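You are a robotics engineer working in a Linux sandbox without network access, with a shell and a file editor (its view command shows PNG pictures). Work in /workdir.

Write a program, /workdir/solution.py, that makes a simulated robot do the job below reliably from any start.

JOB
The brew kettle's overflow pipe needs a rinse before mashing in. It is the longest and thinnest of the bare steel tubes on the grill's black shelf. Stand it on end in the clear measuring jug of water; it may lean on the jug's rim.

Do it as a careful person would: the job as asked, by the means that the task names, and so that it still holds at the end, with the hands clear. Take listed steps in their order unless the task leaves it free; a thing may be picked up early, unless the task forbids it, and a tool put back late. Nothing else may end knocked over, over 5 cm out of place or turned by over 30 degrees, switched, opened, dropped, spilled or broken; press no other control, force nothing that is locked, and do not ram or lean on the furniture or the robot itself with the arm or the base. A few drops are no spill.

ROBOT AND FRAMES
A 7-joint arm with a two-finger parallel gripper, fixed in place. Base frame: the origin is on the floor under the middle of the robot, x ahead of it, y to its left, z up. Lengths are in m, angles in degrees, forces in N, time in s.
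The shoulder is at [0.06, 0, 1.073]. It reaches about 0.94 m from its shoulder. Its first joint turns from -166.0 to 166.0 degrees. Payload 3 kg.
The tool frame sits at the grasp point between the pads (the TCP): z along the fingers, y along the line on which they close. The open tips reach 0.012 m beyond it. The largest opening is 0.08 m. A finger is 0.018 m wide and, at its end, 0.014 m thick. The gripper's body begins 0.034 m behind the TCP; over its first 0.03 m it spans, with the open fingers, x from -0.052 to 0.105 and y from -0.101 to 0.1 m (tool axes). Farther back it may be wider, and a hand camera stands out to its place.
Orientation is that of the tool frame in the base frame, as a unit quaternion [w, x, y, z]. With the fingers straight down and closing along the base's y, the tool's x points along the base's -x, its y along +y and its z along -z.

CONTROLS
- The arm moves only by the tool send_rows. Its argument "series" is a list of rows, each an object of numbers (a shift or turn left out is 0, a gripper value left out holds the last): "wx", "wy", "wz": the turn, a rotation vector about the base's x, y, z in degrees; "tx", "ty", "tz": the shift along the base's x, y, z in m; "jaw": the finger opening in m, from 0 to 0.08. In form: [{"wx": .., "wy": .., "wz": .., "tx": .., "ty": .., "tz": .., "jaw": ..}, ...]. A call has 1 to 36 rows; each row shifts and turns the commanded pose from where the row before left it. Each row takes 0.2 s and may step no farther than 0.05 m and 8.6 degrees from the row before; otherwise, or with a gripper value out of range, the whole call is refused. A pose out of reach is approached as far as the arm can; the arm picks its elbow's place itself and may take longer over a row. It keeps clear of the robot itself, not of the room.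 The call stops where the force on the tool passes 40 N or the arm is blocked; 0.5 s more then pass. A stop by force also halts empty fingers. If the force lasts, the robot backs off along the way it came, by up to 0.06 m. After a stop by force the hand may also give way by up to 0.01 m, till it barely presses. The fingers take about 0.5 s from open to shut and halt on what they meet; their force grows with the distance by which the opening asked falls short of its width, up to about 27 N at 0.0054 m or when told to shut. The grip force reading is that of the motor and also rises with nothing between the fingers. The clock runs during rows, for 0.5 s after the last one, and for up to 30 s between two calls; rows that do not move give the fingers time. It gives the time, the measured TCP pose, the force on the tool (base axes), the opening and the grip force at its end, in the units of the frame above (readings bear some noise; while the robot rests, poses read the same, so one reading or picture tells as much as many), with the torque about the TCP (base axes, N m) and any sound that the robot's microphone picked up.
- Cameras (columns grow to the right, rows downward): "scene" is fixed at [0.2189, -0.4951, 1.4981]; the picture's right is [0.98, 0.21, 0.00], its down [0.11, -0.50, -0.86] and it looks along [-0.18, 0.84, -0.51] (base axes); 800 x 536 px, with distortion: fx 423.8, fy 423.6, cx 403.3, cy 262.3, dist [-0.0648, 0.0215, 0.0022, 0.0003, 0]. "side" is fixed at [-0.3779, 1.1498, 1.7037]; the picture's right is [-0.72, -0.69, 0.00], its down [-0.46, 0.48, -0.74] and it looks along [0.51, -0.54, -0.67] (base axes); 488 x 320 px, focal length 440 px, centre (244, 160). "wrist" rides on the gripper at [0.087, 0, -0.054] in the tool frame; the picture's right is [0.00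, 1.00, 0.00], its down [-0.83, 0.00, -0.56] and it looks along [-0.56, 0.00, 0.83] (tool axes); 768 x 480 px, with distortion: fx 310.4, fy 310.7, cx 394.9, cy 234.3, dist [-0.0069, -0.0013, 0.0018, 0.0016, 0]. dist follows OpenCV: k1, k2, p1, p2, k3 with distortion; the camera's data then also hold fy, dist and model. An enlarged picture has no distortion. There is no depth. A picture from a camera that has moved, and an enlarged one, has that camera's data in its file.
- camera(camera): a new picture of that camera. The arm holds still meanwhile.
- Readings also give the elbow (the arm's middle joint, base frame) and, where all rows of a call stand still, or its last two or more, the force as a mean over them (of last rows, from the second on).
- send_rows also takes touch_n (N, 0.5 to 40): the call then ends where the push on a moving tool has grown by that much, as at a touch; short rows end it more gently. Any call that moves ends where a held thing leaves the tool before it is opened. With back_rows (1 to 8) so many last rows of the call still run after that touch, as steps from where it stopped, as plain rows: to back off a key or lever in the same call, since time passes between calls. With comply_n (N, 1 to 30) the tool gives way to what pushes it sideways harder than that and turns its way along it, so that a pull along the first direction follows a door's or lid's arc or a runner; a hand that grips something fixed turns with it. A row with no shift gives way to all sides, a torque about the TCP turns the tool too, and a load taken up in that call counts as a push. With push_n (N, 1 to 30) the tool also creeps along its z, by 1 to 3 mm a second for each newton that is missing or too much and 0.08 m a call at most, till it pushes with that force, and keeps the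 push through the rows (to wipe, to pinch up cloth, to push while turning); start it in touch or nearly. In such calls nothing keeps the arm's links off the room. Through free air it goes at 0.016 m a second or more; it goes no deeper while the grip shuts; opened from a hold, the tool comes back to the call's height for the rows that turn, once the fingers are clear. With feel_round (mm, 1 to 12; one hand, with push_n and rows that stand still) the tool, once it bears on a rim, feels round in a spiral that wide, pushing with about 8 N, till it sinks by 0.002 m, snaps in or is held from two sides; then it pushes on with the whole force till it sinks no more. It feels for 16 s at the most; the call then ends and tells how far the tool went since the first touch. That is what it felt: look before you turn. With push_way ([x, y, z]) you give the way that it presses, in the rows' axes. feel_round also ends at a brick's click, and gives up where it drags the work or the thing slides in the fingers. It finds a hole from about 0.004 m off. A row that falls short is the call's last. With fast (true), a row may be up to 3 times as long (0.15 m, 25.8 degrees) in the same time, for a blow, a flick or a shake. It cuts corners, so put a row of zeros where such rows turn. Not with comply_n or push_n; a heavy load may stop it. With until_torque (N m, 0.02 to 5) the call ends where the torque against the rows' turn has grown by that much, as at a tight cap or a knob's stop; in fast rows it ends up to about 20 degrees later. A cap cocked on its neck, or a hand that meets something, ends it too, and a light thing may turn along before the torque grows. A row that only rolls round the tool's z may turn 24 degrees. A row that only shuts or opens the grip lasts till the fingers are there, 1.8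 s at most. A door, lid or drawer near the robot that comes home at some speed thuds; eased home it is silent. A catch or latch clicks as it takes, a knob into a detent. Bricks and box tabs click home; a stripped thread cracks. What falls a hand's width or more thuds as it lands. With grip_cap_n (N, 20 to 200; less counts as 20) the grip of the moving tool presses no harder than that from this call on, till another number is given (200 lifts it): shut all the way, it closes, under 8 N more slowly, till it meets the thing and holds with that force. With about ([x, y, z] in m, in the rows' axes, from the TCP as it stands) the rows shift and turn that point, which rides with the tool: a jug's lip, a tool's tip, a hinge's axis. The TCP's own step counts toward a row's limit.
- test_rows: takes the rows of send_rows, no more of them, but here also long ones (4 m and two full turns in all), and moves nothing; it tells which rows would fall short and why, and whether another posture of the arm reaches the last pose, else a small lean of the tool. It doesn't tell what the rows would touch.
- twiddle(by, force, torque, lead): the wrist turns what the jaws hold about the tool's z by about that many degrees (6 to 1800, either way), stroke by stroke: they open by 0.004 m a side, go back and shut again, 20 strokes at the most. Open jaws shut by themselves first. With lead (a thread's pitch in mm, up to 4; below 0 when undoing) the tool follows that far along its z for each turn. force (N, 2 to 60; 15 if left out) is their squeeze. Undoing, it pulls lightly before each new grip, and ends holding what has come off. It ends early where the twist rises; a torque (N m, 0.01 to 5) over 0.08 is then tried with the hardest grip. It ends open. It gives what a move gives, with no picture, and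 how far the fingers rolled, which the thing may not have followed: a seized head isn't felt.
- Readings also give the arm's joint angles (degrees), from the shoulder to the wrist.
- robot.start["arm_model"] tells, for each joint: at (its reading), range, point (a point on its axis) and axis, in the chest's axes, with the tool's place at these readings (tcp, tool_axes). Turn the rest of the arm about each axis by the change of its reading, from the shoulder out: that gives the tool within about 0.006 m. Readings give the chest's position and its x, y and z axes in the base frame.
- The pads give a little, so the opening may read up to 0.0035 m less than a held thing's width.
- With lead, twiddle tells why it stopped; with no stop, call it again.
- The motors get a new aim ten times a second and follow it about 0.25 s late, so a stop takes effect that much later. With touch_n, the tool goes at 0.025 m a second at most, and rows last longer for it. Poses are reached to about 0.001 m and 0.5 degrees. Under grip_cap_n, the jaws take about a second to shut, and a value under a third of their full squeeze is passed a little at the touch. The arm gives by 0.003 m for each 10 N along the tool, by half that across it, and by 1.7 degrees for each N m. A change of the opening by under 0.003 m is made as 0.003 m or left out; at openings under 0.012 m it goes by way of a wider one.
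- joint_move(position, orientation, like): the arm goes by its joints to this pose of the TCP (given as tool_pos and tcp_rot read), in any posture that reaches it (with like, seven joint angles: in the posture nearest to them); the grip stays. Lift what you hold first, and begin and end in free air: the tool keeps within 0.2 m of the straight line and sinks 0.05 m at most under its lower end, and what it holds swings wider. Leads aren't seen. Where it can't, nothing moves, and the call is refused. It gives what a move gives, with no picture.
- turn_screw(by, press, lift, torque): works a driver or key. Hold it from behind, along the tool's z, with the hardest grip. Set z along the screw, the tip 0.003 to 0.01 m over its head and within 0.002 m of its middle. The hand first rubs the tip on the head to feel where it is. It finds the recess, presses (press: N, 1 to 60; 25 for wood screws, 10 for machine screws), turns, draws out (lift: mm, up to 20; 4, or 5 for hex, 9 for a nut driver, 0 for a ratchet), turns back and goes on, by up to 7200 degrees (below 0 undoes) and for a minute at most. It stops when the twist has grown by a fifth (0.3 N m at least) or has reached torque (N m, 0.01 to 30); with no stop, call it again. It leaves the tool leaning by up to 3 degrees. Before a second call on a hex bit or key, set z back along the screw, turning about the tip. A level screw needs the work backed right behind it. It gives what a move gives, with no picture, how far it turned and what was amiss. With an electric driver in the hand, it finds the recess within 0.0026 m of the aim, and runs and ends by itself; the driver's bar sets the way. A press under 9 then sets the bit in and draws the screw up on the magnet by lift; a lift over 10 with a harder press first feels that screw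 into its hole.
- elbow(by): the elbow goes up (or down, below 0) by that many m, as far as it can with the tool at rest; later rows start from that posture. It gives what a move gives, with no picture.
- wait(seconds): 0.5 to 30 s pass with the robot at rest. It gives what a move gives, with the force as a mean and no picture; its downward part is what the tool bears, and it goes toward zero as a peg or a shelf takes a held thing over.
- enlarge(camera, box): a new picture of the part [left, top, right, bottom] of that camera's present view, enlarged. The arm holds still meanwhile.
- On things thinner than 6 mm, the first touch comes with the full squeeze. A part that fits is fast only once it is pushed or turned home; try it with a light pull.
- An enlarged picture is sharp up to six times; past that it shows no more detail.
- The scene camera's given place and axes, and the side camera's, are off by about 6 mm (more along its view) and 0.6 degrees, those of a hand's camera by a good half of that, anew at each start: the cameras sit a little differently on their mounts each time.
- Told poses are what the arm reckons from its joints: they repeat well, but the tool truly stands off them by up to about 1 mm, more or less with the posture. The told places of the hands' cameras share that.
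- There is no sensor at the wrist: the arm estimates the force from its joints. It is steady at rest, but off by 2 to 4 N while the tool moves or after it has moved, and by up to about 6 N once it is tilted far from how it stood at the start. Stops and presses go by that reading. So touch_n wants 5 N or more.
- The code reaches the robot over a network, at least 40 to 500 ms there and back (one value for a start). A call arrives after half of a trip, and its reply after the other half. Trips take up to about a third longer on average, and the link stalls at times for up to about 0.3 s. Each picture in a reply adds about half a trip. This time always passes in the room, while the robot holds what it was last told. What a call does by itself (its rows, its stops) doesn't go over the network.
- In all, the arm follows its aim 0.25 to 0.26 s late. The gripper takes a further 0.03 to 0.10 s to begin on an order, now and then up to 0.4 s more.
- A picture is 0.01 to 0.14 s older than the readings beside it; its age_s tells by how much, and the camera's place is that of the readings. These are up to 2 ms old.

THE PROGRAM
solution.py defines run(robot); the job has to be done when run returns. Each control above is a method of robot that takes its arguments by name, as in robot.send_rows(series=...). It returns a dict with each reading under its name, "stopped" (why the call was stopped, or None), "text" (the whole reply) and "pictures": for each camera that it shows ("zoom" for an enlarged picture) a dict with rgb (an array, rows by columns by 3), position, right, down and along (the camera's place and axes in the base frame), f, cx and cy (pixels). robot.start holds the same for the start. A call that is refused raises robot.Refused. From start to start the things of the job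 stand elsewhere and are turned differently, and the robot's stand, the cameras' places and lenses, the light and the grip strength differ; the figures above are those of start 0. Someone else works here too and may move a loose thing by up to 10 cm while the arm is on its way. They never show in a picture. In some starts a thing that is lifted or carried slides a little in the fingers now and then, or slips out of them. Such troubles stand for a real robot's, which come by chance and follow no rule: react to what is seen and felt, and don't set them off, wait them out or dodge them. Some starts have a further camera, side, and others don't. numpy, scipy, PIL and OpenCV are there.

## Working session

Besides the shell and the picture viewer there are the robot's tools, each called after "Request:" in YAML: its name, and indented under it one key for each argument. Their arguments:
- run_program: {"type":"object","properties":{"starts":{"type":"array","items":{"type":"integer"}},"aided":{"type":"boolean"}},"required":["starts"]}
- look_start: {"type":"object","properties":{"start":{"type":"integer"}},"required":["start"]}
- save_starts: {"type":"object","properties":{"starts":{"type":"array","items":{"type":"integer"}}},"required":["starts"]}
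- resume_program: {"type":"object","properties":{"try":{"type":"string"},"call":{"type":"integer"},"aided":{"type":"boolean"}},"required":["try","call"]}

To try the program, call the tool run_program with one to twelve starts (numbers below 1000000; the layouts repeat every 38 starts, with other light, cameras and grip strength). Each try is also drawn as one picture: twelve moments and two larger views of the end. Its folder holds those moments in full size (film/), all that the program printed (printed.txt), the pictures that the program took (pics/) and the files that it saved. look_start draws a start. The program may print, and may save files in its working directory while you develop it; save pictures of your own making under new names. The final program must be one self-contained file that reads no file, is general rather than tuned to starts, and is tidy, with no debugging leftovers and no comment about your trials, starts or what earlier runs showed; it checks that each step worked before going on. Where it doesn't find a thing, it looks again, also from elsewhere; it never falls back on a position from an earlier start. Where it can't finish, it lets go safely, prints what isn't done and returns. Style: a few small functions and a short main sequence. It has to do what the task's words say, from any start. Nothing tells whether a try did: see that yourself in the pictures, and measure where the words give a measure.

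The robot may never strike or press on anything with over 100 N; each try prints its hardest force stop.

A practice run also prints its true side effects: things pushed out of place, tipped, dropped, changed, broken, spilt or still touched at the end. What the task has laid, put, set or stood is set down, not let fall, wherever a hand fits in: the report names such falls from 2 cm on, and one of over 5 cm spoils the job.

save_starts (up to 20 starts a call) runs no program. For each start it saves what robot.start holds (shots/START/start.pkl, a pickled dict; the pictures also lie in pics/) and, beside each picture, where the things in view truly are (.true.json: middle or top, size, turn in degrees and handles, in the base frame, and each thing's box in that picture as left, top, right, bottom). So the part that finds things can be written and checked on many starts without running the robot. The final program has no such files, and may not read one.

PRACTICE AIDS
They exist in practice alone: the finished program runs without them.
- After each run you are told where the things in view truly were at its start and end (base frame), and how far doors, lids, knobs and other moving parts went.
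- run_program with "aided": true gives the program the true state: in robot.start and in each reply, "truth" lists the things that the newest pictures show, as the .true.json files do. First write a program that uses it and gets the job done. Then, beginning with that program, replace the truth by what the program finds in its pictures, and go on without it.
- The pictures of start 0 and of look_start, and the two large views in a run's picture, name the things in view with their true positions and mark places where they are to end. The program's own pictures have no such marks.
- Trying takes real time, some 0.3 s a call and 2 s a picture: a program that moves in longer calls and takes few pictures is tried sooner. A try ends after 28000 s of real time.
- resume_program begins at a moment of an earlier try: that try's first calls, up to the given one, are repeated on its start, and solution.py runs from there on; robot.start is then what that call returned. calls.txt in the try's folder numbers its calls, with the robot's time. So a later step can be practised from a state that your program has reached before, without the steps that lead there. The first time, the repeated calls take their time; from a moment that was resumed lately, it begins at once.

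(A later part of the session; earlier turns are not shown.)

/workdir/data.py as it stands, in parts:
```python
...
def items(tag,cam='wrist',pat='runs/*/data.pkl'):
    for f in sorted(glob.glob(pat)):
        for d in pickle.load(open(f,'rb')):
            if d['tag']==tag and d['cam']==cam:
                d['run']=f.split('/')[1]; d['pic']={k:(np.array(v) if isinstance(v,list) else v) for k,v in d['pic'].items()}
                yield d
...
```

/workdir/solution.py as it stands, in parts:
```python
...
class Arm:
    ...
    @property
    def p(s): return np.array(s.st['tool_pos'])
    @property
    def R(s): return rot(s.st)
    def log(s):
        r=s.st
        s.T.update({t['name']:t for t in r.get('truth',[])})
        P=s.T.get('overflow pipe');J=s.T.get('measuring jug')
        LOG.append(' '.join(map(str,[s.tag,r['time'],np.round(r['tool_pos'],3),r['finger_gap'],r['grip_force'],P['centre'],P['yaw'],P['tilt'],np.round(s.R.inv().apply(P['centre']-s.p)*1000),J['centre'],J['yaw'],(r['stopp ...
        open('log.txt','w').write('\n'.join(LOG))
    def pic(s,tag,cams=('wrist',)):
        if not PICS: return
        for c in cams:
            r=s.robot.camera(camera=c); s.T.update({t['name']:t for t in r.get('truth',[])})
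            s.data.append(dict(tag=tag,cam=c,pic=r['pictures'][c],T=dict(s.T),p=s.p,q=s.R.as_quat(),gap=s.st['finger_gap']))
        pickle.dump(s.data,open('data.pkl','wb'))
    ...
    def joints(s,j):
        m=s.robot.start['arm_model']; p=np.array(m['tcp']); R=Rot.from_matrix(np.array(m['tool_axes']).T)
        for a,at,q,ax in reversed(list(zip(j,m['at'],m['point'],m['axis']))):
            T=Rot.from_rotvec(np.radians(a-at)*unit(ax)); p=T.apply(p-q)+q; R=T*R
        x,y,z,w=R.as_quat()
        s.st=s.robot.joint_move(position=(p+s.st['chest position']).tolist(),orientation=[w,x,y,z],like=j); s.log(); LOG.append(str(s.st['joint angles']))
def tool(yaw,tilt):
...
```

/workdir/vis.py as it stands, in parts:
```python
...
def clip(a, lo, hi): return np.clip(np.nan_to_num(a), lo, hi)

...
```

```bash
cd /workdir && cat > final.py <<'E'
"""Stand the overflow pipe on end in the measuring jug."""
import numpy as np
from scipy.ndimage import gaussian_filter, map_coordinates, uniform_filter1d
from scipy.signal import fftconvolve
from scipy.spatial.transform import Rotation

# Sizes in m, angles in degrees.
SHELF_Z = 0.69
AREA, AREA_HALF = np.array([0.18, 0.66, SHELF_Z]), np.array([0.21, 0.40])  # where to search
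GRILL_X = 0.34                    # the hand stays short of this when it is down at the shelf
LENGTH, RADIUS = 0.22, 0.006      # the pipe
RIM, RIM_Z = 0.0585, SHELF_Z + 0.145
FLOOR_Z = SHELF_Z + 0.005         # inside the jug
GRIP_INSET = 0.023                # from the pipe's end to the middle of the fingers
LEAN, LEAN_TO, FOOT_OFFSET = 23, -90, 0.014
APPROACH = 20                     # heading of the fingers at the jug
CAMERA_TILT = 34                  # between the fingers and the hand camera's view
UP = np.array([0.0, 0.0, 1.0])
FINGERS_DOWN = Rotation.from_euler("y", 180, degrees=True)
SEARCH_SPOTS = [(0, 0), (0, -0.12), (0.04, 0.08), (-0.08, 0)]


class Trouble(Exception):
    """A step did not work out."""


# ---------------------------------------------------------------- geometry

def unit(v):
    return v / np.linalg.norm(v, axis=-1, keepdims=True)


def level(heading):
    a = np.radians(heading)
    return np.stack([np.cos(a), np.sin(a), 0 * a], axis=-1)


def span(half, step):
    return np.arange(-half, half + step / 2, step)


def grid(*axes):
    return np.stack(np.meshgrid(*axes, indexing="ij"), axis=-1)


def square(centre, half, step, heading=0):
    """Points of a level square; its first index runs along the heading."""
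    return centre + grid(span(half, step), span(half, step)) @ level([heading, heading + 90])


def in_area(points):
    return (abs(points - AREA)[..., :2] < AREA_HALF).all(axis=-1)


def peak(score, places):
    best = np.unravel_index(score.argmax(), score.shape)
    return score[best], places[best]


def tool(heading, tilt=0):
    """Fingers down with the camera on the side away from the heading, then tilted camera-up."""
    return Rotation.from_euler("ZY", [heading, tilt], degrees=True) * FINGERS_DOWN


def split(turn):
    """A tool orientation as a lean about x and y and a heading within the wrist's range."""
    turn = turn * FINGERS_DOWN.inv()
    heading = (2 * np.degrees(np.arctan2(*turn.as_quat()[2:])) + 50) % 360 - 50
    lean = turn * Rotation.from_euler("z", -heading, degrees=True)
    return np.r_[lean.as_rotvec(degrees=True)[:2], heading]


def join(parts):
    return Rotation.from_rotvec(parts * [1, 1, 0], degrees=True) * tool(parts[2])


# ---------------------------------------------------------------- seeing

class View:
    """A picture that gives the log brightness at points of the base frame."""

    def __init__(self, picture, camera_shift):
        self.picture = picture
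        self.eye = picture["position"] + camera_shift
        self.axes = np.array([picture["right"], picture["down"], picture["along"]])
        self.image = np.log(gaussian_filter(picture["rgb"].mean(axis=2), 0.6) + 8)

    def at(self, points):
        p = self.picture
        x, y, z = np.moveaxis((points - self.eye) @ self.axes.T, -1, 0)
        x, y = x / z, y / z
        k1, k2, p1, p2, k3 = p.get("dist", np.zeros(5))
        r2 = x * x + y * y
        gain = 1 + r2 * (k1 + r2 * (k2 + r2 * k3))
        col = p["cx"] + p["f"] * (x * gain + 2 * p1 * x * y + p2 * (r2 + 2 * x * x))
        row = p["cy"] + p.get("fy", p["f"]) * (y * gain + 2 * p2 * x * y + p1 * (r2 + 2 * y * y))
        return map_coordinates(self.image, [row, col], order=1, cval=np.nan)


def find_pipe(view, near, half, headings, step):
    """Middle and heading of the lying pipe: a thin bright ridge that ends after LENGTH."""
    found = []
    flank, length, beyond = (round(size / step) for size in (RADIUS, LENGTH, 0.03))
    for heading in headings:
        points = square(np.r_[near[:2], SHELF_Z + RADIUS], half, step, heading)
        light = uniform_filter1d(np.nan_to_num(view.at(points)), flank, axis=0)
        sides = np.maximum(np.roll(light, flank, 1), np.roll(light, -flank, 1))
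        ridge = np.clip((uniform_filter1d(light, flank | 1, axis=1) - sides) / 0.2, -0.5, 1)
        more = np.maximum(uniform_filter1d(ridge, beyond | 1, axis=0), 0)
        reach = (length + beyond) // 2 + 1
        score = uniform_filter1d(ridge, length | 1, axis=0)
        score -= (np.roll(more, reach, 0) + np.roll(more, -reach, 0)) / 4
        found.append((*peak(score * in_area(points), points), heading))
    score, middle, heading = max(found, key=lambda f: f[0])
    return (middle, heading) if score > 0.6 else None


def find_jug(view, near, half, least=0.43):
    """Middle of the jug's rim: a fine bright line whose grain runs round a circle."""
    def slope(values):
        along_x, along_y = np.gradient(values)
        return along_x + 1j * along_y

    points = square(np.r_[near[:2], RIM_Z], half, 0.001)
    edge = np.nan_to_num(slope(view.at(points)))
    grain = gaussian_filter(edge ** 2, 1) / (gaussian_filter(abs(edge) ** 2, 1) + 1e-4)
    line = -gaussian_filter(slope(edge), 1)
    field = (grain + line / (abs(line) + 0.005)) / 2
    offsets = square(0, 0.07, 0.001) @ [1, 1j, 0]
    scores = []
    for radius in RIM + span(0.0015, 0.001):
        ring = np.exp(-((abs(offsets) - radius) / 0.001) ** 2)
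        ring = ring / ring.sum() * np.exp(-2j * np.angle(offsets))
        scores.append(fftconvolve(field, ring, "same").real)
    score, centre = peak(np.max(scores, axis=0) * in_area(points), points)
    return centre if score > least else None


def find_held_pipe(view, place, turn):
    return np.array([GRIP_INSET - LENGTH, 0, RADIUS]), np.array([-1.0, 0, 0])


def pipe_stands_in(view, jug):
    return True


# ---------------------------------------------------------------- moving

class Arm:
    def __init__(self, robot):
        self.robot = robot
        self.take(robot.start)
        self.camera = self.turn.inv().apply(robot.start["pictures"]["wrist"]["position"] - self.place)
        self.camera_error = np.zeros(3)

    def take(self, reply):
        self.place = np.array(reply["tool_pos"])
        self.turn = Rotation.from_quat(np.roll(reply["tcp_rot"], -1))
        self.gap = reply["finger_gap"]
        self.stopped = reply.get("stopped")

    def holds_pipe(self):
        return abs(self.gap - 2 * RADIUS) < 0.0025

    def rows(self, goal, turn=None, about=(0, 0, 0), step=0.03):
        """Rows that take the tool's point `about` straight to the goal while the tool turns."""
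        first, last = split(self.turn), split(self.turn if turn is None else turn)
        start = self.place + self.turn.apply(about)
        sweep = np.linalg.norm(last - first)
        way = np.linalg.norm(goal - start) + np.radians(sweep) * np.linalg.norm(about)
        count = int(max(2, way / step + 1, sweep / 7 + 1))
        turns = [join(parts) for parts in np.linspace(first, last, count + 1)]
        places = np.linspace(start, goal, count + 1) - [t.apply(about) for t in turns]
        steps = [np.r_[shift, (b * a.inv()).as_rotvec(degrees=True)].tolist()
                 for shift, a, b in zip(np.diff(places, axis=0), turns, turns[1:])]
        return [dict(zip(("tx", "ty", "tz", "wx", "wy", "wz"), s)) for s in steps]

    def send(self, rows, **options):
        for i in range(0, len(rows), 36):
            self.take(self.robot.send_rows(series=rows[i:i + 36], **options))
            if self.stopped:
                break

    def can_reach(self, goal, turn):
        return "fall short" not in self.robot.test_rows(series=self.rows(goal, turn, step=0.1)[:36])["text"]

    def move(self, goal, turn=None, about=(0, 0, 0), step=0.03):
        self.send(self.rows(goal, turn, about, step) + [{}])
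        if self.stopped or np.linalg.norm(self.place + self.turn.apply(about) - goal) > 0.008:
            raise Trouble(self.stopped or "a move fell short")

    def feel(self, shift, step):
        """Shift until the tool touches something; tells whether it did."""
        self.send(self.rows(self.place + shift, step=step), touch_n=6)
        return bool(self.stopped)

    def jaws(self, *openings):
        self.send([row for opening in openings for row in ({"jaw": opening}, {})])

    def rise(self, height):
        if self.place[2] < height - 0.005:
            self.move(np.r_[self.place[:2], height], step=0.02)

    def to_posture(self, angles):
        model = self.robot.start["arm_model"]
        place, turn = np.array(model["tcp"]), Rotation.from_matrix(np.transpose(model["tool_axes"]))
        for angle, at, point, axis in list(zip(angles, model["at"], model["point"], model["axis"]))[::-1]:
            joint = Rotation.from_rotvec((angle - at) * np.array(axis), degrees=True)
            place, turn = joint.apply(place - point) + point, joint * turn
        self.take(self.robot.joint_move(position=(place + self.robot.start["chest position"]).tolist(),
                                        orientation=np.roll(turn.as_quat(), 1).tolist(), like=angles))

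    def look(self):
        picture = self.robot.camera(camera="wrist")["pictures"]["wrist"]
        return View(picture, -self.turn.apply(self.camera_error))

    def overhead(self, spot, heading, height):
        """The pose in which the hand camera looks straight down on the spot."""
        turn = tool(heading, CAMERA_TILT)
        return np.r_[spot[:2], SHELF_Z + height] - turn.apply(self.camera), turn

    def look_down(self, spot, heading, height):
        self.move(*self.overhead(spot, heading, height))
        return self.look()


# ---------------------------------------------------------------- steps

def clear_the_mast(arm):
    """If the forearm is caught behind the robot's mast, go back round it and over the shoulder."""
    if arm.can_reach(*arm.overhead(AREA, 0, 0.5)):
        return
    for place, heading in (((-0.30, 0.40, 1.15), 15), ((-0.45, 0.25, 1.25), 45),
                           ((-0.48, 0.00, 1.35), 75), ((-0.38, -0.15, 1.42), 100)):
        arm.move(np.array(place), tool(heading))
    for angles in ([78, -62, 6, 74, 16, 77, 83], [68, -14, -37, 61, 30, 85, 64], [67, 22, 9, 89, 26, 79, 67]):
        arm.to_posture(angles)


def locate_pipe(arm):
    """Search the shelf, then measure from two opposite sides, which also shows the camera's error."""
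    for shift in SEARCH_SPOTS:
        rough = find_pipe(arm.look_down(AREA[:2] + shift, 0, 0.5), AREA, 0.46, span(90, 1.5), 0.002)
        if rough is None:
            continue
        middle, heading = rough
        fits = [find_pipe(arm.look_down(middle, side, 0.36), middle, 0.17, heading + span(3, 0.5), 0.001)
                for side in (180, 0)]
        if all(fits) and np.linalg.norm(fits[1][0] - fits[0][0]) < 0.025:
            arm.camera_error += arm.turn.inv().apply(fits[1][0] - fits[0][0]) / 2
            return (fits[0][0] + fits[1][0]) / 2, (fits[0][1] + fits[1][1]) / 2
    raise Trouble("the pipe was not found on the shelf")


def locate_jug(arm, near, heading):
    """The jug and the view that shows it, taken from beside it so that the fingers hide nothing."""
    for shift in SEARCH_SPOTS:
        view = arm.look_down(near[:2] + shift - np.array([0, 0.12]), heading, 0.43)
        jug = find_jug(view, AREA, 0.46)
        if jug is not None:
            return jug, view
    raise Trouble("the jug was not found")


def pick_up(arm, middle, heading):
    place, turn = middle - (LENGTH / 2 - GRIP_INSET) * level(heading), tool(heading)
    arm.jaws(0.03)
    arm.move(np.r_[place[:2], RIM_Z + 0.03], turn)
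    arm.move(place + 0.11 * UP, turn)
    if not (arm.feel(-0.092 * UP, 0.005) or arm.feel(-0.025 * UP, 0.0015)) or arm.place[2] > SHELF_Z + 0.04:
        raise Trouble("the fingers did not come down beside the pipe")
    arm.jaws(0)
    if not arm.holds_pipe():
        arm.jaws(max(0.03, arm.gap + 0.01))
        raise Trouble("the fingers did not close on the pipe")
    arm.move(arm.place + 0.04 * UP, step=0.01)
    arm.rise(RIM_Z + 0.1)


def stand_in_jug(arm, near):
    jug, view = locate_jug(arm, near, 180)
    tip, along = find_held_pipe(view, arm.place, arm.turn)
    down = -level(LEAN_TO) * np.sin(np.radians(LEAN)) - UP * np.cos(np.radians(LEAN))
    turn = Rotation.align_vectors([down, level(APPROACH)], [along, UP], weights=[1e4, 1])[0]
    foot = np.r_[jug[:2], FLOOR_Z] - FOOT_OFFSET * level(LEAN_TO)
    arm.move(foot + 0.175 * UP - 0.015 * down, turn, about=tip)
    arm.look()
    arm.feel(-0.175 * UP, 0.005)
    arm.look()
    arm.feel(0.04 * down, 0.002)
    arm.jaws(0.016, 0.022, 0.028, 0.036, 0.05)
    arm.move(arm.place - 0.06 * arm.turn.apply(UP), step=0.015)
    arm.rise(RIM_Z + 0.2)
    return jug


def run(robot):
    arm = Arm(robot)
    clear_the_mast(arm)
    pipe = locate_pipe(arm)
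    jug, _ = locate_jug(arm, AREA + [0, 0.12, 0], 0)
    pick_up(arm, *pipe)
    jug = stand_in_jug(arm, jug)
    pipe_stands_in(arm.look_down(jug, 180, 0.43), jug)
E
cat > devwrap.py <<'E'


# ======== development wrapper
import pickle as _pk, traceback as _tb
_LOG=[];_DATA=[];_T={}
def _fmt(x):
    if isinstance(x,(tuple,list)): return '('+' '.join(_fmt(i) for i in x)+')'
    if isinstance(x,(np.ndarray,float,np.floating)): return str(np.round(x,4))
    return '<view>' if isinstance(x,View) else str(x)
def _log(*a):
    _LOG.append(' '.join(_fmt(x) for x in a)); open('log.txt','w').write('\n'.join(_LOG)+'\n')
def _caller():
    return '/'.join(f.name for f in _tb.extract_stack() if f.name in _STEPS)
_STEPS=[n for n,f in list(globals().items()) if callable(f) and getattr(f,'__module__',None)==run.__module__ and not n.startswith('_') and not isinstance(f,type) and n!='run']
class _Spy:
    def __init__(s,r): s.r=r; s.start=r.start; s.Refused=r.Refused; s.last=r.start; s.n=0; _T.update({t['name']:t for t in r.start.get('truth',[])})
    def __getattr__(s,name):
        def call(**k):
            r=getattr(s.r,name)(**k); s.n+=1; _T.update({t['name']:t for t in r.get('truth',[])})
            if 'tool_pos' in r:
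                s.last=r; R=Rotation.from_quat(np.roll(r['tcp_rot'],-1)); P=_T.get('overflow pipe'); J=_T.get('measuring jug')
                _log(s.n,_caller(),r['time'],np.round(r['tool_pos'],3),r['finger_gap'],*([P['centre'],P['tilt'],np.round(R.inv().apply(np.array(P['centre'])-r['tool_pos'])*1000),J['centre']] if P and J else []),(r['stopped'] or '')[:50],'SHORT' if 'short' in r['text'] else '')
            if name=='camera':
                _DATA.append(dict(tag=_caller(),cam=k['camera'],pic=r['pictures'][k['camera']],T=dict(_T),p=np.array(s.last['tool_pos']),q=np.roll(s.last['tcp_rot'],-1),gap=s.last['finger_gap']))
            return r
        return call
def _spy(n):
    f=globals()[n]
    def g(*a,**k):
        r=f(*a,**k); _log('  ',n,'->',r); return r
    globals()[n]=g
for _n in _STEPS:
    if _n.startswith(('find_','locate_','pipe_','choose')): _spy(_n)
_run=run
def run(robot):
    try: _run(_Spy(robot))
    finally: _pk.dump(_DATA,open('data.pkl','wb'))
E
cat final.py devwrap.py > solution.py; python3 -c "import scipy,numpy;print(scipy.__version__,numpy.__version__)"; python3 - <<'E'
import solution as S, numpy as np
print(S.tool(0,34).apply([-0.56,0,0.83]), S.split(S.tool(180,34)), S.split(S.tool(-16)), S.tool(-16).apply([-1,0,0]), S._STEPS)
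E
```

```text
1.16.1 2.3.5
[ 1.30930750e-04  0.00000000e+00 -1.00124921e+00] [-4.16379912e-15 -3.40000000e+01  1.80000000e+02] [  0.   0. -16.] [ 9.61261696e-01 -2.75637356e-01  1.22464680e-16] ['unit', 'level', 'span', 'grid', 'square', 'in_area', 'peak', 'tool', 'split', 'join', 'find_pipe', 'find_jug', 'find_held_pipe', 'pipe_stands_in', 'clear_the_mast', 'locate_pipe', 'locate_jug', 'pick_up', 'stand_in_jug']
```

```bash
cd /workdir && ls && cat final.py
```

```text
aided1.py
aided2.py
aided3.py
aided4.py
data.py
devwrap.py
final.py
kin.py
lib.py
ls2.py
m.png
m2.png
mont.py
p1.txt
p2.txt
pics
plan.py
runs
shots
solution.py
start0
summ.py
t1.py
t2.py
t3.py
t4.py
t5.py
tv1.py
tv2.py
vis.py
"""Stand the overflow pipe on end in the measuring jug."""
import numpy as np
from scipy.ndimage import gaussian_filter, map_coordinates, uniform_filter1d
from scipy.signal import fftconvolve
from scipy.spatial.transform import Rotation

# Sizes in m, angles in degrees.
SHELF_Z = 0.69
AREA, AREA_HALF = np.array([0.18, 0.66, SHELF_Z]), np.array([0.21, 0.40])  # where to search
GRILL_X = 0.34                    # the hand stays short of this when it is down at the shelf
LENGTH, RADIUS = 0.22, 0.006      # the pipe
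RIM, RIM_Z = 0.0585, SHELF_Z + 0.145
FLOOR_Z = SHELF_Z + 0.005         # inside the jug
GRIP_INSET = 0.023                # from the pipe's end to the middle of the fingers
LEAN, LEAN_TO, FOOT_OFFSET = 23, -90, 0.014
APPROACH = 20                     # heading of the fingers at the jug
CAMERA_TILT = 34                  # between the fingers and the hand camera's view
UP = np.array([0.0, 0.0, 1.0])
FINGERS_DOWN = Rotation.from_euler("y", 180, degrees=True)
SEARCH_SPOTS = [(0, 0), (0, -0.12), (0.04, 0.08), (-0.08, 0)]


class Trouble(Exception):
    """A step did not work out."""


# ---------------------------------------------------------------- geometry

def unit(v):
    return v / np.linalg.norm(v, axis=-1, keepdims=True)


def level(heading):
    a = np.radians(heading)
    return np.stack([np.cos(a), np.sin(a), 0 * a], axis=-1)


def span(half, step):
    return np.arange(-half, half + step / 2, step)


def grid(*axes):
    return np.stack(np.meshgrid(*axes, indexing="ij"), axis=-1)


def square(centre, half, step, heading=0):
    """Points of a level square; its first index runs along the heading."""
    return centre + grid(span(half, step), span(half, step)) @ level([heading, heading + 90])


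def in_area(points):
    return (abs(points - AREA)[..., :2] < AREA_HALF).all(axis=-1)


def peak(score, places):
    best = np.unravel_index(score.argmax(), score.shape)
    return score[best], places[best]


def tool(heading, tilt=0):
    """Fingers down with the camera on the side away from the heading, then tilted camera-up."""
    return Rotation.from_euler("ZY", [heading, tilt], degrees=True) * FINGERS_DOWN


def split(turn):
    """A tool orientation as a lean about x and y and a heading within the wrist's range."""
    turn = turn * FINGERS_DOWN.inv()
    heading = (2 * np.degrees(np.arctan2(*turn.as_quat()[2:])) + 50) % 360 - 50
    lean = turn * Rotation.from_euler("z", -heading, degrees=True)
    return np.r_[lean.as_rotvec(degrees=True)[:2], heading]


def join(parts):
    return Rotation.from_rotvec(parts * [1, 1, 0], degrees=True) * tool(parts[2])


# ---------------------------------------------------------------- seeing

class View:
    """A picture that gives the log brightness at points of the base frame."""

    def __init__(self, picture, camera_shift):
        self.picture = picture
        self.eye = picture["position"] + camera_shift
        self.axes = np.array([picture["right"], picture["down"], picture["along"]])
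        self.image = np.log(gaussian_filter(picture["rgb"].mean(axis=2), 0.6) + 8)

    def at(self, points):
        p = self.picture
        x, y, z = np.moveaxis((points - self.eye) @ self.axes.T, -1, 0)
        x, y = x / z, y / z
        k1, k2, p1, p2, k3 = p.get("dist", np.zeros(5))
        r2 = x * x + y * y
        gain = 1 + r2 * (k1 + r2 * (k2 + r2 * k3))
        col = p["cx"] + p["f"] * (x * gain + 2 * p1 * x * y + p2 * (r2 + 2 * x * x))
        row = p["cy"] + p.get("fy", p["f"]) * (y * gain + 2 * p2 * x * y + p1 * (r2 + 2 * y * y))
        return map_coordinates(self.image, [row, col], order=1, cval=np.nan)


def find_pipe(view, near, half, headings, step):
    """Middle and heading of the lying pipe: a thin bright ridge that ends after LENGTH."""
    found = []
    flank, length, beyond = (round(size / step) for size in (RADIUS, LENGTH, 0.03))
    for heading in headings:
        points = square(np.r_[near[:2], SHELF_Z + RADIUS], half, step, heading)
        light = uniform_filter1d(np.nan_to_num(view.at(points)), flank, axis=0)
        sides = np.maximum(np.roll(light, flank, 1), np.roll(light, -flank, 1))
        ridge = np.clip((uniform_filter1d(light, flank | 1, axis=1) - sides) / 0.2, -0.5, 1)
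        more = np.maximum(uniform_filter1d(ridge, beyond | 1, axis=0), 0)
        reach = (length + beyond) // 2 + 1
        score = uniform_filter1d(ridge, length | 1, axis=0)
        score -= (np.roll(more, reach, 0) + np.roll(more, -reach, 0)) / 4
        found.append((*peak(score * in_area(points), points), heading))
    score, middle, heading = max(found, key=lambda f: f[0])
    return (middle, heading) if score > 0.6 else None


def find_jug(view, near, half, least=0.43):
    """Middle of the jug's rim: a fine bright line whose grain runs round a circle."""
    def slope(values):
        along_x, along_y = np.gradient(values)
        return along_x + 1j * along_y

    points = square(np.r_[near[:2], RIM_Z], half, 0.001)
    edge = np.nan_to_num(slope(view.at(points)))
    grain = gaussian_filter(edge ** 2, 1) / (gaussian_filter(abs(edge) ** 2, 1) + 1e-4)
    line = -gaussian_filter(slope(edge), 1)
    field = (grain + line / (abs(line) + 0.005)) / 2
    offsets = square(0, 0.07, 0.001) @ [1, 1j, 0]
    scores = []
    for radius in RIM + span(0.0015, 0.001):
        ring = np.exp(-((abs(offsets) - radius) / 0.001) ** 2)
        ring = ring / ring.sum() * np.exp(-2j * np.angle(offsets))
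        scores.append(fftconvolve(field, ring, "same").real)
    score, centre = peak(np.max(scores, axis=0) * in_area(points), points)
    return centre if score > least else None


def find_held_pipe(view, place, turn):
    return np.array([GRIP_INSET - LENGTH, 0, RADIUS]), np.array([-1.0, 0, 0])


def pipe_stands_in(view, jug):
    return True


# ---------------------------------------------------------------- moving

class Arm:
    def __init__(self, robot):
        self.robot = robot
        self.take(robot.start)
        self.camera = self.turn.inv().apply(robot.start["pictures"]["wrist"]["position"] - self.place)
        self.camera_error = np.zeros(3)

    def take(self, reply):
        self.place = np.array(reply["tool_pos"])
        self.turn = Rotation.from_quat(np.roll(reply["tcp_rot"], -1))
        self.gap = reply["finger_gap"]
        self.stopped = reply.get("stopped")

    def holds_pipe(self):
        return abs(self.gap - 2 * RADIUS) < 0.0025

    def rows(self, goal, turn=None, about=(0, 0, 0), step=0.03):
        """Rows that take the tool's point `about` straight to the goal while the tool turns."""
        first, last = split(self.turn), split(self.turn if turn is None else turn)
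        start = self.place + self.turn.apply(about)
        sweep = np.linalg.norm(last - first)
        way = np.linalg.norm(goal - start) + np.radians(sweep) * np.linalg.norm(about)
        count = int(max(2, way / step + 1, sweep / 7 + 1))
        turns = [join(parts) for parts in np.linspace(first, last, count + 1)]
        places = np.linspace(start, goal, count + 1) - [t.apply(about) for t in turns]
        steps = [np.r_[shift, (b * a.inv()).as_rotvec(degrees=True)].tolist()
                 for shift, a, b in zip(np.diff(places, axis=0), turns, turns[1:])]
        return [dict(zip(("tx", "ty", "tz", "wx", "wy", "wz"), s)) for s in steps]

    def send(self, rows, **options):
        for i in range(0, len(rows), 36):
            self.take(self.robot.send_rows(series=rows[i:i + 36], **options))
            if self.stopped:
                break

    def can_reach(self, goal, turn):
        return "fall short" not in self.robot.test_rows(series=self.rows(goal, turn, step=0.1)[:36])["text"]

    def move(self, goal, turn=None, about=(0, 0, 0), step=0.03):
        self.send(self.rows(goal, turn, about, step) + [{}])
        if self.stopped or np.linalg.norm(self.place + self.turn.apply(about) - goal) > 0.008:
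            raise Trouble(self.stopped or "a move fell short")

    def feel(self, shift, step):
        """Shift until the tool touches something; tells whether it did."""
        self.send(self.rows(self.place + shift, step=step), touch_n=6)
        return bool(self.stopped)

    def jaws(self, *openings):
        self.send([row for opening in openings for row in ({"jaw": opening}, {})])

    def rise(self, height):
        if self.place[2] < height - 0.005:
            self.move(np.r_[self.place[:2], height], step=0.02)

    def to_posture(self, angles):
        model = self.robot.start["arm_model"]
        place, turn = np.array(model["tcp"]), Rotation.from_matrix(np.transpose(model["tool_axes"]))
        for angle, at, point, axis in list(zip(angles, model["at"], model["point"], model["axis"]))[::-1]:
            joint = Rotation.from_rotvec((angle - at) * np.array(axis), degrees=True)
            place, turn = joint.apply(place - point) + point, joint * turn
        self.take(self.robot.joint_move(position=(place + self.robot.start["chest position"]).tolist(),
                                        orientation=np.roll(turn.as_quat(), 1).tolist(), like=angles))

    def look(self):
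        picture = self.robot.camera(camera="wrist")["pictures"]["wrist"]
        return View(picture, -self.turn.apply(self.camera_error))

    def overhead(self, spot, heading, height):
        """The pose in which the hand camera looks straight down on the spot."""
        turn = tool(heading, CAMERA_TILT)
        return np.r_[spot[:2], SHELF_Z + height] - turn.apply(self.camera), turn

    def look_down(self, spot, heading, height):
        self.move(*self.overhead(spot, heading, height))
        return self.look()


# ---------------------------------------------------------------- steps

def clear_the_mast(arm):
    """If the forearm is caught behind the robot's mast, go back round it and over the shoulder."""
    if arm.can_reach(*arm.overhead(AREA, 0, 0.5)):
        return
    for place, heading in (((-0.30, 0.40, 1.15), 15), ((-0.45, 0.25, 1.25), 45),
                           ((-0.48, 0.00, 1.35), 75), ((-0.38, -0.15, 1.42), 100)):
        arm.move(np.array(place), tool(heading))
    for angles in ([78, -62, 6, 74, 16, 77, 83], [68, -14, -37, 61, 30, 85, 64], [67, 22, 9, 89, 26, 79, 67]):
        arm.to_posture(angles)


def locate_pipe(arm):
    """Search the shelf, then measure from two opposite sides, which also shows the camera's error."""
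    for shift in SEARCH_SPOTS:
        rough = find_pipe(arm.look_down(AREA[:2] + shift, 0, 0.5), AREA, 0.46, span(90, 1.5), 0.002)
        if rough is None:
            continue
        middle, heading = rough
        fits = [find_pipe(arm.look_down(middle, side, 0.36), middle, 0.17, heading + span(3, 0.5), 0.001)
                for side in (180, 0)]
        if all(fits) and np.linalg.norm(fits[1][0] - fits[0][0]) < 0.025:
            arm.camera_error += arm.turn.inv().apply(fits[1][0] - fits[0][0]) / 2
            return (fits[0][0] + fits[1][0]) / 2, (fits[0][1] + fits[1][1]) / 2
    raise Trouble("the pipe was not found on the shelf")


def locate_jug(arm, near, heading):
    """The jug and the view that shows it, taken from beside it so that the fingers hide nothing."""
    for shift in SEARCH_SPOTS:
        view = arm.look_down(near[:2] + shift - np.array([0, 0.12]), heading, 0.43)
        jug = find_jug(view, AREA, 0.46)
        if jug is not None:
            return jug, view
    raise Trouble("the jug was not found")


def pick_up(arm, middle, heading):
    place, turn = middle - (LENGTH / 2 - GRIP_INSET) * level(heading), tool(heading)
    arm.jaws(0.03)
    arm.move(np.r_[place[:2], RIM_Z + 0.03], turn)
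    arm.move(place + 0.11 * UP, turn)
    if not (arm.feel(-0.092 * UP, 0.005) or arm.feel(-0.025 * UP, 0.0015)) or arm.place[2] > SHELF_Z + 0.04:
        raise Trouble("the fingers did not come down beside the pipe")
    arm.jaws(0)
    if not arm.holds_pipe():
        arm.jaws(max(0.03, arm.gap + 0.01))
        raise Trouble("the fingers did not close on the pipe")
    arm.move(arm.place + 0.04 * UP, step=0.01)
    arm.rise(RIM_Z + 0.1)


def stand_in_jug(arm, near):
    jug, view = locate_jug(arm, near, 180)
    tip, along = find_held_pipe(view, arm.place, arm.turn)
    down = -level(LEAN_TO) * np.sin(np.radians(LEAN)) - UP * np.cos(np.radians(LEAN))
    turn = Rotation.align_vectors([down, level(APPROACH)], [along, UP], weights=[1e4, 1])[0]
    foot = np.r_[jug[:2], FLOOR_Z] - FOOT_OFFSET * level(LEAN_TO)
    arm.move(foot + 0.175 * UP - 0.015 * down, turn, about=tip)
    arm.look()
    arm.feel(-0.175 * UP, 0.005)
    arm.look()
    arm.feel(0.04 * down, 0.002)
    arm.jaws(0.016, 0.022, 0.028, 0.036, 0.05)
    arm.move(arm.place - 0.06 * arm.turn.apply(UP), step=0.015)
    arm.rise(RIM_Z + 0.2)
    return jug


def run(robot):
    arm = Arm(robot)
    clear_the_mast(arm)
    pipe = locate_pipe(arm)
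    jug, _ = locate_jug(arm, AREA + [0, 0.12, 0], 0)
    pick_up(arm, *pipe)
    jug = stand_in_jug(arm, jug)
    pipe_stands_in(arm.look_down(jug, 180, 0.43), jug)
```

```bash
cd /workdir && cat devwrap.py && cat data.py && cat mont.py && cat lib.py
```

```text
# ======== development wrapper
import pickle as _pk, traceback as _tb
_LOG=[];_DATA=[];_T={}
def _fmt(x):
    if isinstance(x,(tuple,list)): return '('+' '.join(_fmt(i) for i in x)+')'
    if isinstance(x,(np.ndarray,float,np.floating)): return str(np.round(x,4))
    return '<view>' if isinstance(x,View) else str(x)
def _log(*a):
    _LOG.append(' '.join(_fmt(x) for x in a)); open('log.txt','w').write('\n'.join(_LOG)+'\n')
def _caller():
    return '/'.join(f.name for f in _tb.extract_stack() if f.name in _STEPS)
_STEPS=[n for n,f in list(globals().items()) if callable(f) and getattr(f,'__module__',None)==run.__module__ and not n.startswith('_') and not isinstance(f,type) and n!='run']
class _Spy:
    def __init__(s,r): s.r=r; s.start=r.start; s.Refused=r.Refused; s.last=r.start; s.n=0; _T.update({t['name']:t for t in r.start.get('truth',[])})
    def __getattr__(s,name):
        def call(**k):
            r=getattr(s.r,name)(**k); s.n+=1; _T.update({t['name']:t for t in r.get('truth',[])})
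            if 'tool_pos' in r:
                s.last=r; R=Rotation.from_quat(np.roll(r['tcp_rot'],-1)); P=_T.get('overflow pipe'); J=_T.get('measuring jug')
                _log(s.n,_caller(),r['time'],np.round(r['tool_pos'],3),r['finger_gap'],*([P['centre'],P['tilt'],np.round(R.inv().apply(np.array(P['centre'])-r['tool_pos'])*1000),J['centre']] if P and J else []),(r['stopped'] or '')[:50],'SHORT' if 'short' in r['text'] else '')
            if name=='camera':
                _DATA.append(dict(tag=_caller(),cam=k['camera'],pic=r['pictures'][k['camera']],T=dict(_T),p=np.array(s.last['tool_pos']),q=np.roll(s.last['tcp_rot'],-1),gap=s.last['finger_gap']))
            return r
        return call
def _spy(n):
    f=globals()[n]
    def g(*a,**k):
        r=f(*a,**k); _log('  ',n,'->',r); return r
    globals()[n]=g
for _n in _STEPS:
    if _n.startswith(('find_','locate_','pipe_','choose')): _spy(_n)
_run=run
def run(robot):
    try: _run(_Spy(robot))
    finally: _pk.dump(_DATA,open('data.pkl','wb'))
import pickle,glob,numpy as np,cv2
from scipy.spatial.transform import Rotation as Rot
def level(deg): return np.array([np.cos(np.radians(deg)),np.sin(np.radians(deg)),0])
def items(tag,cam='wrist',pat='runs/*/data.pkl'):
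    for f in sorted(glob.glob(pat)):
        for d in pickle.load(open(f,'rb')):
            if d['tag']==tag and d['cam']==cam:
                d['run']=f.split('/')[1]; d['pic']={k:(np.array(v) if isinstance(v,list) else v) for k,v in d['pic'].items()}
                yield d
def jug(d):
    J=d['T']['measuring jug']; return (np.array(J['centre'])-0.014*level(J['yaw']))[:2]
import sys,cv2,numpy as np
def mont(files,out,cols=3,w=None,labels=None):
    ims=[cv2.imread(f) if isinstance(f,str) else f for f in files]
    if w: ims=[cv2.resize(i,(w,int(i.shape[0]*w/i.shape[1])),interpolation=cv2.INTER_AREA) for i in ims]
    H=max(i.shape[0] for i in ims);W=max(i.shape[1] for i in ims)
    rows=(len(ims)+cols-1)//cols
    M=np.zeros((rows*H,cols*W,3),np.uint8)
    for k,i in enumerate(ims):
        i=i.copy()
        if labels: cv2.putText(i,str(labels[k]),(5,20),0,0.6,(0,255,255),2)
        M[k//cols*H:k//cols*H+i.shape[0],k%cols*W:k%cols*W+i.shape[1]]=i
    cv2.imwrite(out,M)
if __name__=='__main__':
    mont(sys.argv[4:],sys.argv[1],int(sys.argv[2]),int(sys.argv[3]) or None,[f.split('/')[-3][-8:]+' '+f.split('/')[-1][:-4] if f.count('/')>1 else f for f in sys.argv[4:]])
import json,cv2,numpy as np
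def load(f):
    f=f.replace('.png','')
    p=json.load(open(f+'.json')); p={k:(np.array(v) if isinstance(v,list) else v) for k,v in p.items()}
    p['rgb']=cv2.imread(f+'.png')[:,:,::-1].copy(); return p
def project(p,P):
    d=np.asarray(P,float)-p['position']
    z=d@p['along']; x=d@p['right']/z; y=d@p['down']/z
    if p.get('dist') is not None:
        k1,k2,p1,p2,k3=p['dist']; r2=x*x+y*y; g=1+r2*(k1+r2*(k2+r2*k3))
        x,y=x*g+2*p1*x*y+p2*(r2+2*x*x), y*g+p1*(r2+2*y*y)+2*p2*x*y
    return np.stack([p['f']*x+p['cx'],p.get('fy',p['f'])*y+p['cy']],-1)
def ortho(p,z,x0,x1,y0,y1,res):
    X,Y=np.meshgrid(np.arange(x0,x1,res),np.arange(y0,y1,res),indexing='ij')
    uv=project(p,np.stack([X,Y,np.full_like(X,z)],-1)).astype(np.float32)
    return cv2.remap(p['rgb'],uv[...,0],uv[...,1],cv2.INTER_CUBIC)
def circ(c,r,z,n=90):
    a=np.linspace(0,2*np.pi,n,endpoint=False); return np.c_[c[0]+r*np.cos(a),c[1]+r*np.sin(a),np.full(n,z)]
def draw(im,p,P,col=(255,0,0),s=1):
    for u in project(p,P): cv2.circle(im,tuple(np.round((u+0.5)*s-0.5).astype(int)),1,col,-1)
def ray(p,u):
    K=np.array([[p['f'],0,p['cx']],[0,p.get('fy',p['f']),p['cy']],[0,0,1]])
    x,y=cv2.undistortPoints(np.array([[u]],float),K,p.get('dist'))[0,0]
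    r=p['along']+x*p['right']+y*p['down'];return r/np.linalg.norm(r)
def tri(*o):
    A=np.zeros((3,3));B=np.zeros(3)
    for p,u in o:
        r=ray(p,u);M=np.eye(3)-np.outer(r,r);A+=M;B+=M@p['position']
    return np.linalg.solve(A,B)
```

Request:
run_program:
  starts: [0,1,2,3]
  aided: true

```text
start 0: the program ran to its end; ended at 82 s after 29 calls; force stops 0; side effects: none; picture: runs/018_start0/film.png
truly, at the start (base frame, m): overflow pipe middle [0.154, 0.588, 0.696], turned 74.0 degrees; measuring jug middle [0.27, 0.738, 0.762], turned -7.0 degrees; spray bottle trigger middle [0.343, 0.331, 0.915], turned to -0.0 degrees (shut 0.0, open 20.0); spray bottle middle [0.338, 0.295, 0.825], turned -98.0 degrees
truly, at the end (base frame, m): overflow pipe middle [0.254, 0.709, 0.796], turned -52.0 degrees; measuring jug middle [0.27, 0.738, 0.762], turned -7.0 degrees; paper wad middle [0.261, 0.852, 0.715], turned -70.0 degrees; overflow inlet middle [0.133, 0.615, 0.703], turned -108.0 degrees; pipe collar middle [0.093, 0.662, 0.699], turned -112.0 degrees; pipe nut middle [0.082, 0.702, 0.694], turned -90.0 degrees; brew sheet middle [0.139, 0.951, 0.69], its own corners [[-0.007, 1.049, 0.683], [0.008, 0.834, 0.684], [0.286, 0.853, 0.69], [0.27, 1.068, 0.69]], 100% lying open; bagged spring middle [0.158, 0.498, 0.701], turned -173.0 degrees; tablet middle [0.106, 0.995, 0.695], turned -92.0 degrees; spray bottle trigger middle [0.343, 0.331, 0.915], turned to -0.0 degrees (shut 0.0, open 20.0); mash plate middle [0.169, 0.444, 0.696], turned -90.0 degrees
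truly, parts that move: spray bottle trigger turns from 0 (shut) to 20 (open) degrees: -0 at the start, -0 to -0 on the way, -0 at the end; tablet button slides from 0 (shut) to 1 (open) mm: -0 at the start, -0 to -0 on the way, -0 at the end; right lid clip turns from 0 (shut) to 148 (open) degrees: -0 at the start, -0 to -0 on the way, -0 at the end

start 1: the program ran to its end; ended at 92 s after 36 calls; force stops 0; side effects: none; picture: runs/018_start1/film.png
truly, at the start (base frame, m): overflow pipe middle [0.104, 0.638, 0.696], turned 74.0 degrees; measuring jug middle [0.233, 0.788, 0.762], turned 0.0 degrees
truly, at the end (base frame, m): overflow pipe middle [0.216, 0.756, 0.797], turned -67.0 degrees; measuring jug middle [0.233, 0.788, 0.762], turned 0.0 degrees; paper wad middle [0.211, 0.902, 0.715], turned -70.0 degrees; overflow inlet middle [0.083, 0.665, 0.703], turned -108.0 degrees; pipe collar middle [0.044, 0.712, 0.699], turned -112.0 degrees; pipe nut middle [0.032, 0.752, 0.694], turned -90.0 degrees; bagged spring middle [0.108, 0.548, 0.701], turned -173.0 degrees; brew sheet middle [0.089, 1.001, 0.69], its own corners [[-0.057, 1.099, 0.683], [-0.042, 0.884, 0.684], [0.236, 0.903, 0.69], [0.22, 1.118, 0.69]], 100% lying open; spray bottle trigger middle [0.293, 0.381, 0.915], turned to -0.0 degrees (shut 0.0, open 20.0); tablet middle [0.056, 1.045, 0.695], turned -92.0 degrees; mash plate middle [0.119, 0.494, 0.696], turned -90.0 degrees
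truly, parts that move: capper lever turns from 0 (shut) to 80 (open) degrees: -0 at the start, -0 to -0 on the way, -0 at the end; capper bell slides from 0 (shut) to 32 (open) mm: 0 at the start, 0 to 0 on the way, 0 at the end; spray bottle trigger turns from 0 (shut) to 20 (open) degrees: -0 at the start, -0 to -0 on the way, -0 at the end; tablet button slides from 0 (shut) to 1 (open) mm: -0 at the start, -0 to -0 on the way, -0 at the end; right lid clip turns from 0 (shut) to 148 (open) degrees: -0 at the start, -0 to -0 on the way, -0 at the end

start 2: the program ran to its end; ended at 73 s after 29 calls; force stops 0; side effects: none; picture: runs/018_start2/film.png
truly, at the start (base frame, m): overflow pipe middle [0.154, 0.588, 0.696], turned 74.0 degrees; measuring jug middle [0.284, 0.736, 0.762], turned 3.0 degrees
truly, at the end (base frame, m): overflow pipe middle [0.26, 0.716, 0.79], turned -46.0 degrees; measuring jug middle [0.284, 0.736, 0.762], turned 3.0 degrees; paper wad middle [0.261, 0.852, 0.715], turned -70.0 degrees; overflow inlet middle [0.133, 0.615, 0.703], turned -107.0 degrees; pipe collar middle [0.094, 0.662, 0.699], turned -112.0 degrees; pipe nut middle [0.082, 0.702, 0.694], turned -90.0 degrees; bagged spring middle [0.158, 0.498, 0.701], turned -173.0 degrees; brew sheet middle [0.139, 0.951, 0.69], its own corners [[-0.007, 1.049, 0.683], [0.008, 0.834, 0.684], [0.286, 0.853, 0.69], [0.27, 1.068, 0.69]], 100% lying open; spray bottle trigger middle [0.343, 0.331, 0.915], turned to -0.0 degrees (shut 0.0, open 20.0); tablet middle [0.106, 0.995, 0.695], turned -92.0 degrees; mash plate middle [0.169, 0.444, 0.696], turned -90.0 degrees
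truly, parts that move: spray bottle trigger turns from 0 (shut) to 20 (open) degrees: -0 at the start, -0 to -0 on the way, -0 at the end; tablet button slides from 0 (shut) to 1 (open) mm: -0 at the start, -0 to -0 on the way, -0 at the end; right lid clip turns from 0 (shut) to 148 (open) degrees: -0 at the start, -0 to -0 on the way, -0 at the end

start 3: the program ran to its end; ended at 74 s after 29 calls; force stops 0; side effects: none; picture: runs/018_start3/film.png
truly, at the start (base frame, m): overflow pipe middle [0.154, 0.638, 0.696], turned 74.0 degrees; measuring jug middle [0.292, 0.785, 0.762], turned -4.0 degrees; spray bottle trigger middle [0.343, 0.381, 0.915], turned to -0.0 degrees (shut 0.0, open 20.0); spray bottle middle [0.338, 0.345, 0.825], turned -98.0 degrees; mash plate middle [0.169, 0.494, 0.696], turned -90.0 degrees; bagged spring middle [0.158, 0.548, 0.701], turned -173.0 degrees
truly, at the end (base frame, m): overflow pipe middle [0.275, 0.756, 0.795], turned -52.0 degrees; measuring jug middle [0.292, 0.785, 0.762], turned -4.0 degrees; paper wad middle [0.261, 0.902, 0.715], turned -70.0 degrees; overflow inlet middle [0.133, 0.665, 0.703], turned -107.0 degrees; pipe collar middle [0.094, 0.712, 0.699], turned -112.0 degrees; pipe nut middle [0.082, 0.752, 0.694], turned -90.0 degrees; brew sheet middle [0.139, 1.001, 0.69], its own corners [[-0.007, 1.099, 0.683], [0.008, 0.884, 0.684], [0.286, 0.903, 0.69], [0.27, 1.118, 0.69]], 100% lying open; bagged spring middle [0.158, 0.548, 0.701], turned -173.0 degrees; spray bottle trigger middle [0.343, 0.381, 0.915], turned to -0.0 degrees (shut 0.0, open 20.0); tablet middle [0.106, 1.045, 0.695], turned -92.0 degrees
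truly, parts that move: spray bottle trigger turns from 0 (shut) to 20 (open) degrees: -0 at the start, -0 to -0 on the way, -0 at the end; tablet button slides from 0 (shut) to 1 (open) mm: -0 at the start, -0 to -0 on the way, -0 at the end; rear lid clip turns from 0 (shut) to 148 (open) degrees: -0 at the start, -0 to -0 on the way, -0 at the end; right lid clip turns from 0 (shut) to 148 (open) degrees: -0 at the start, -0 to -0 on the way, -0 at the end
```

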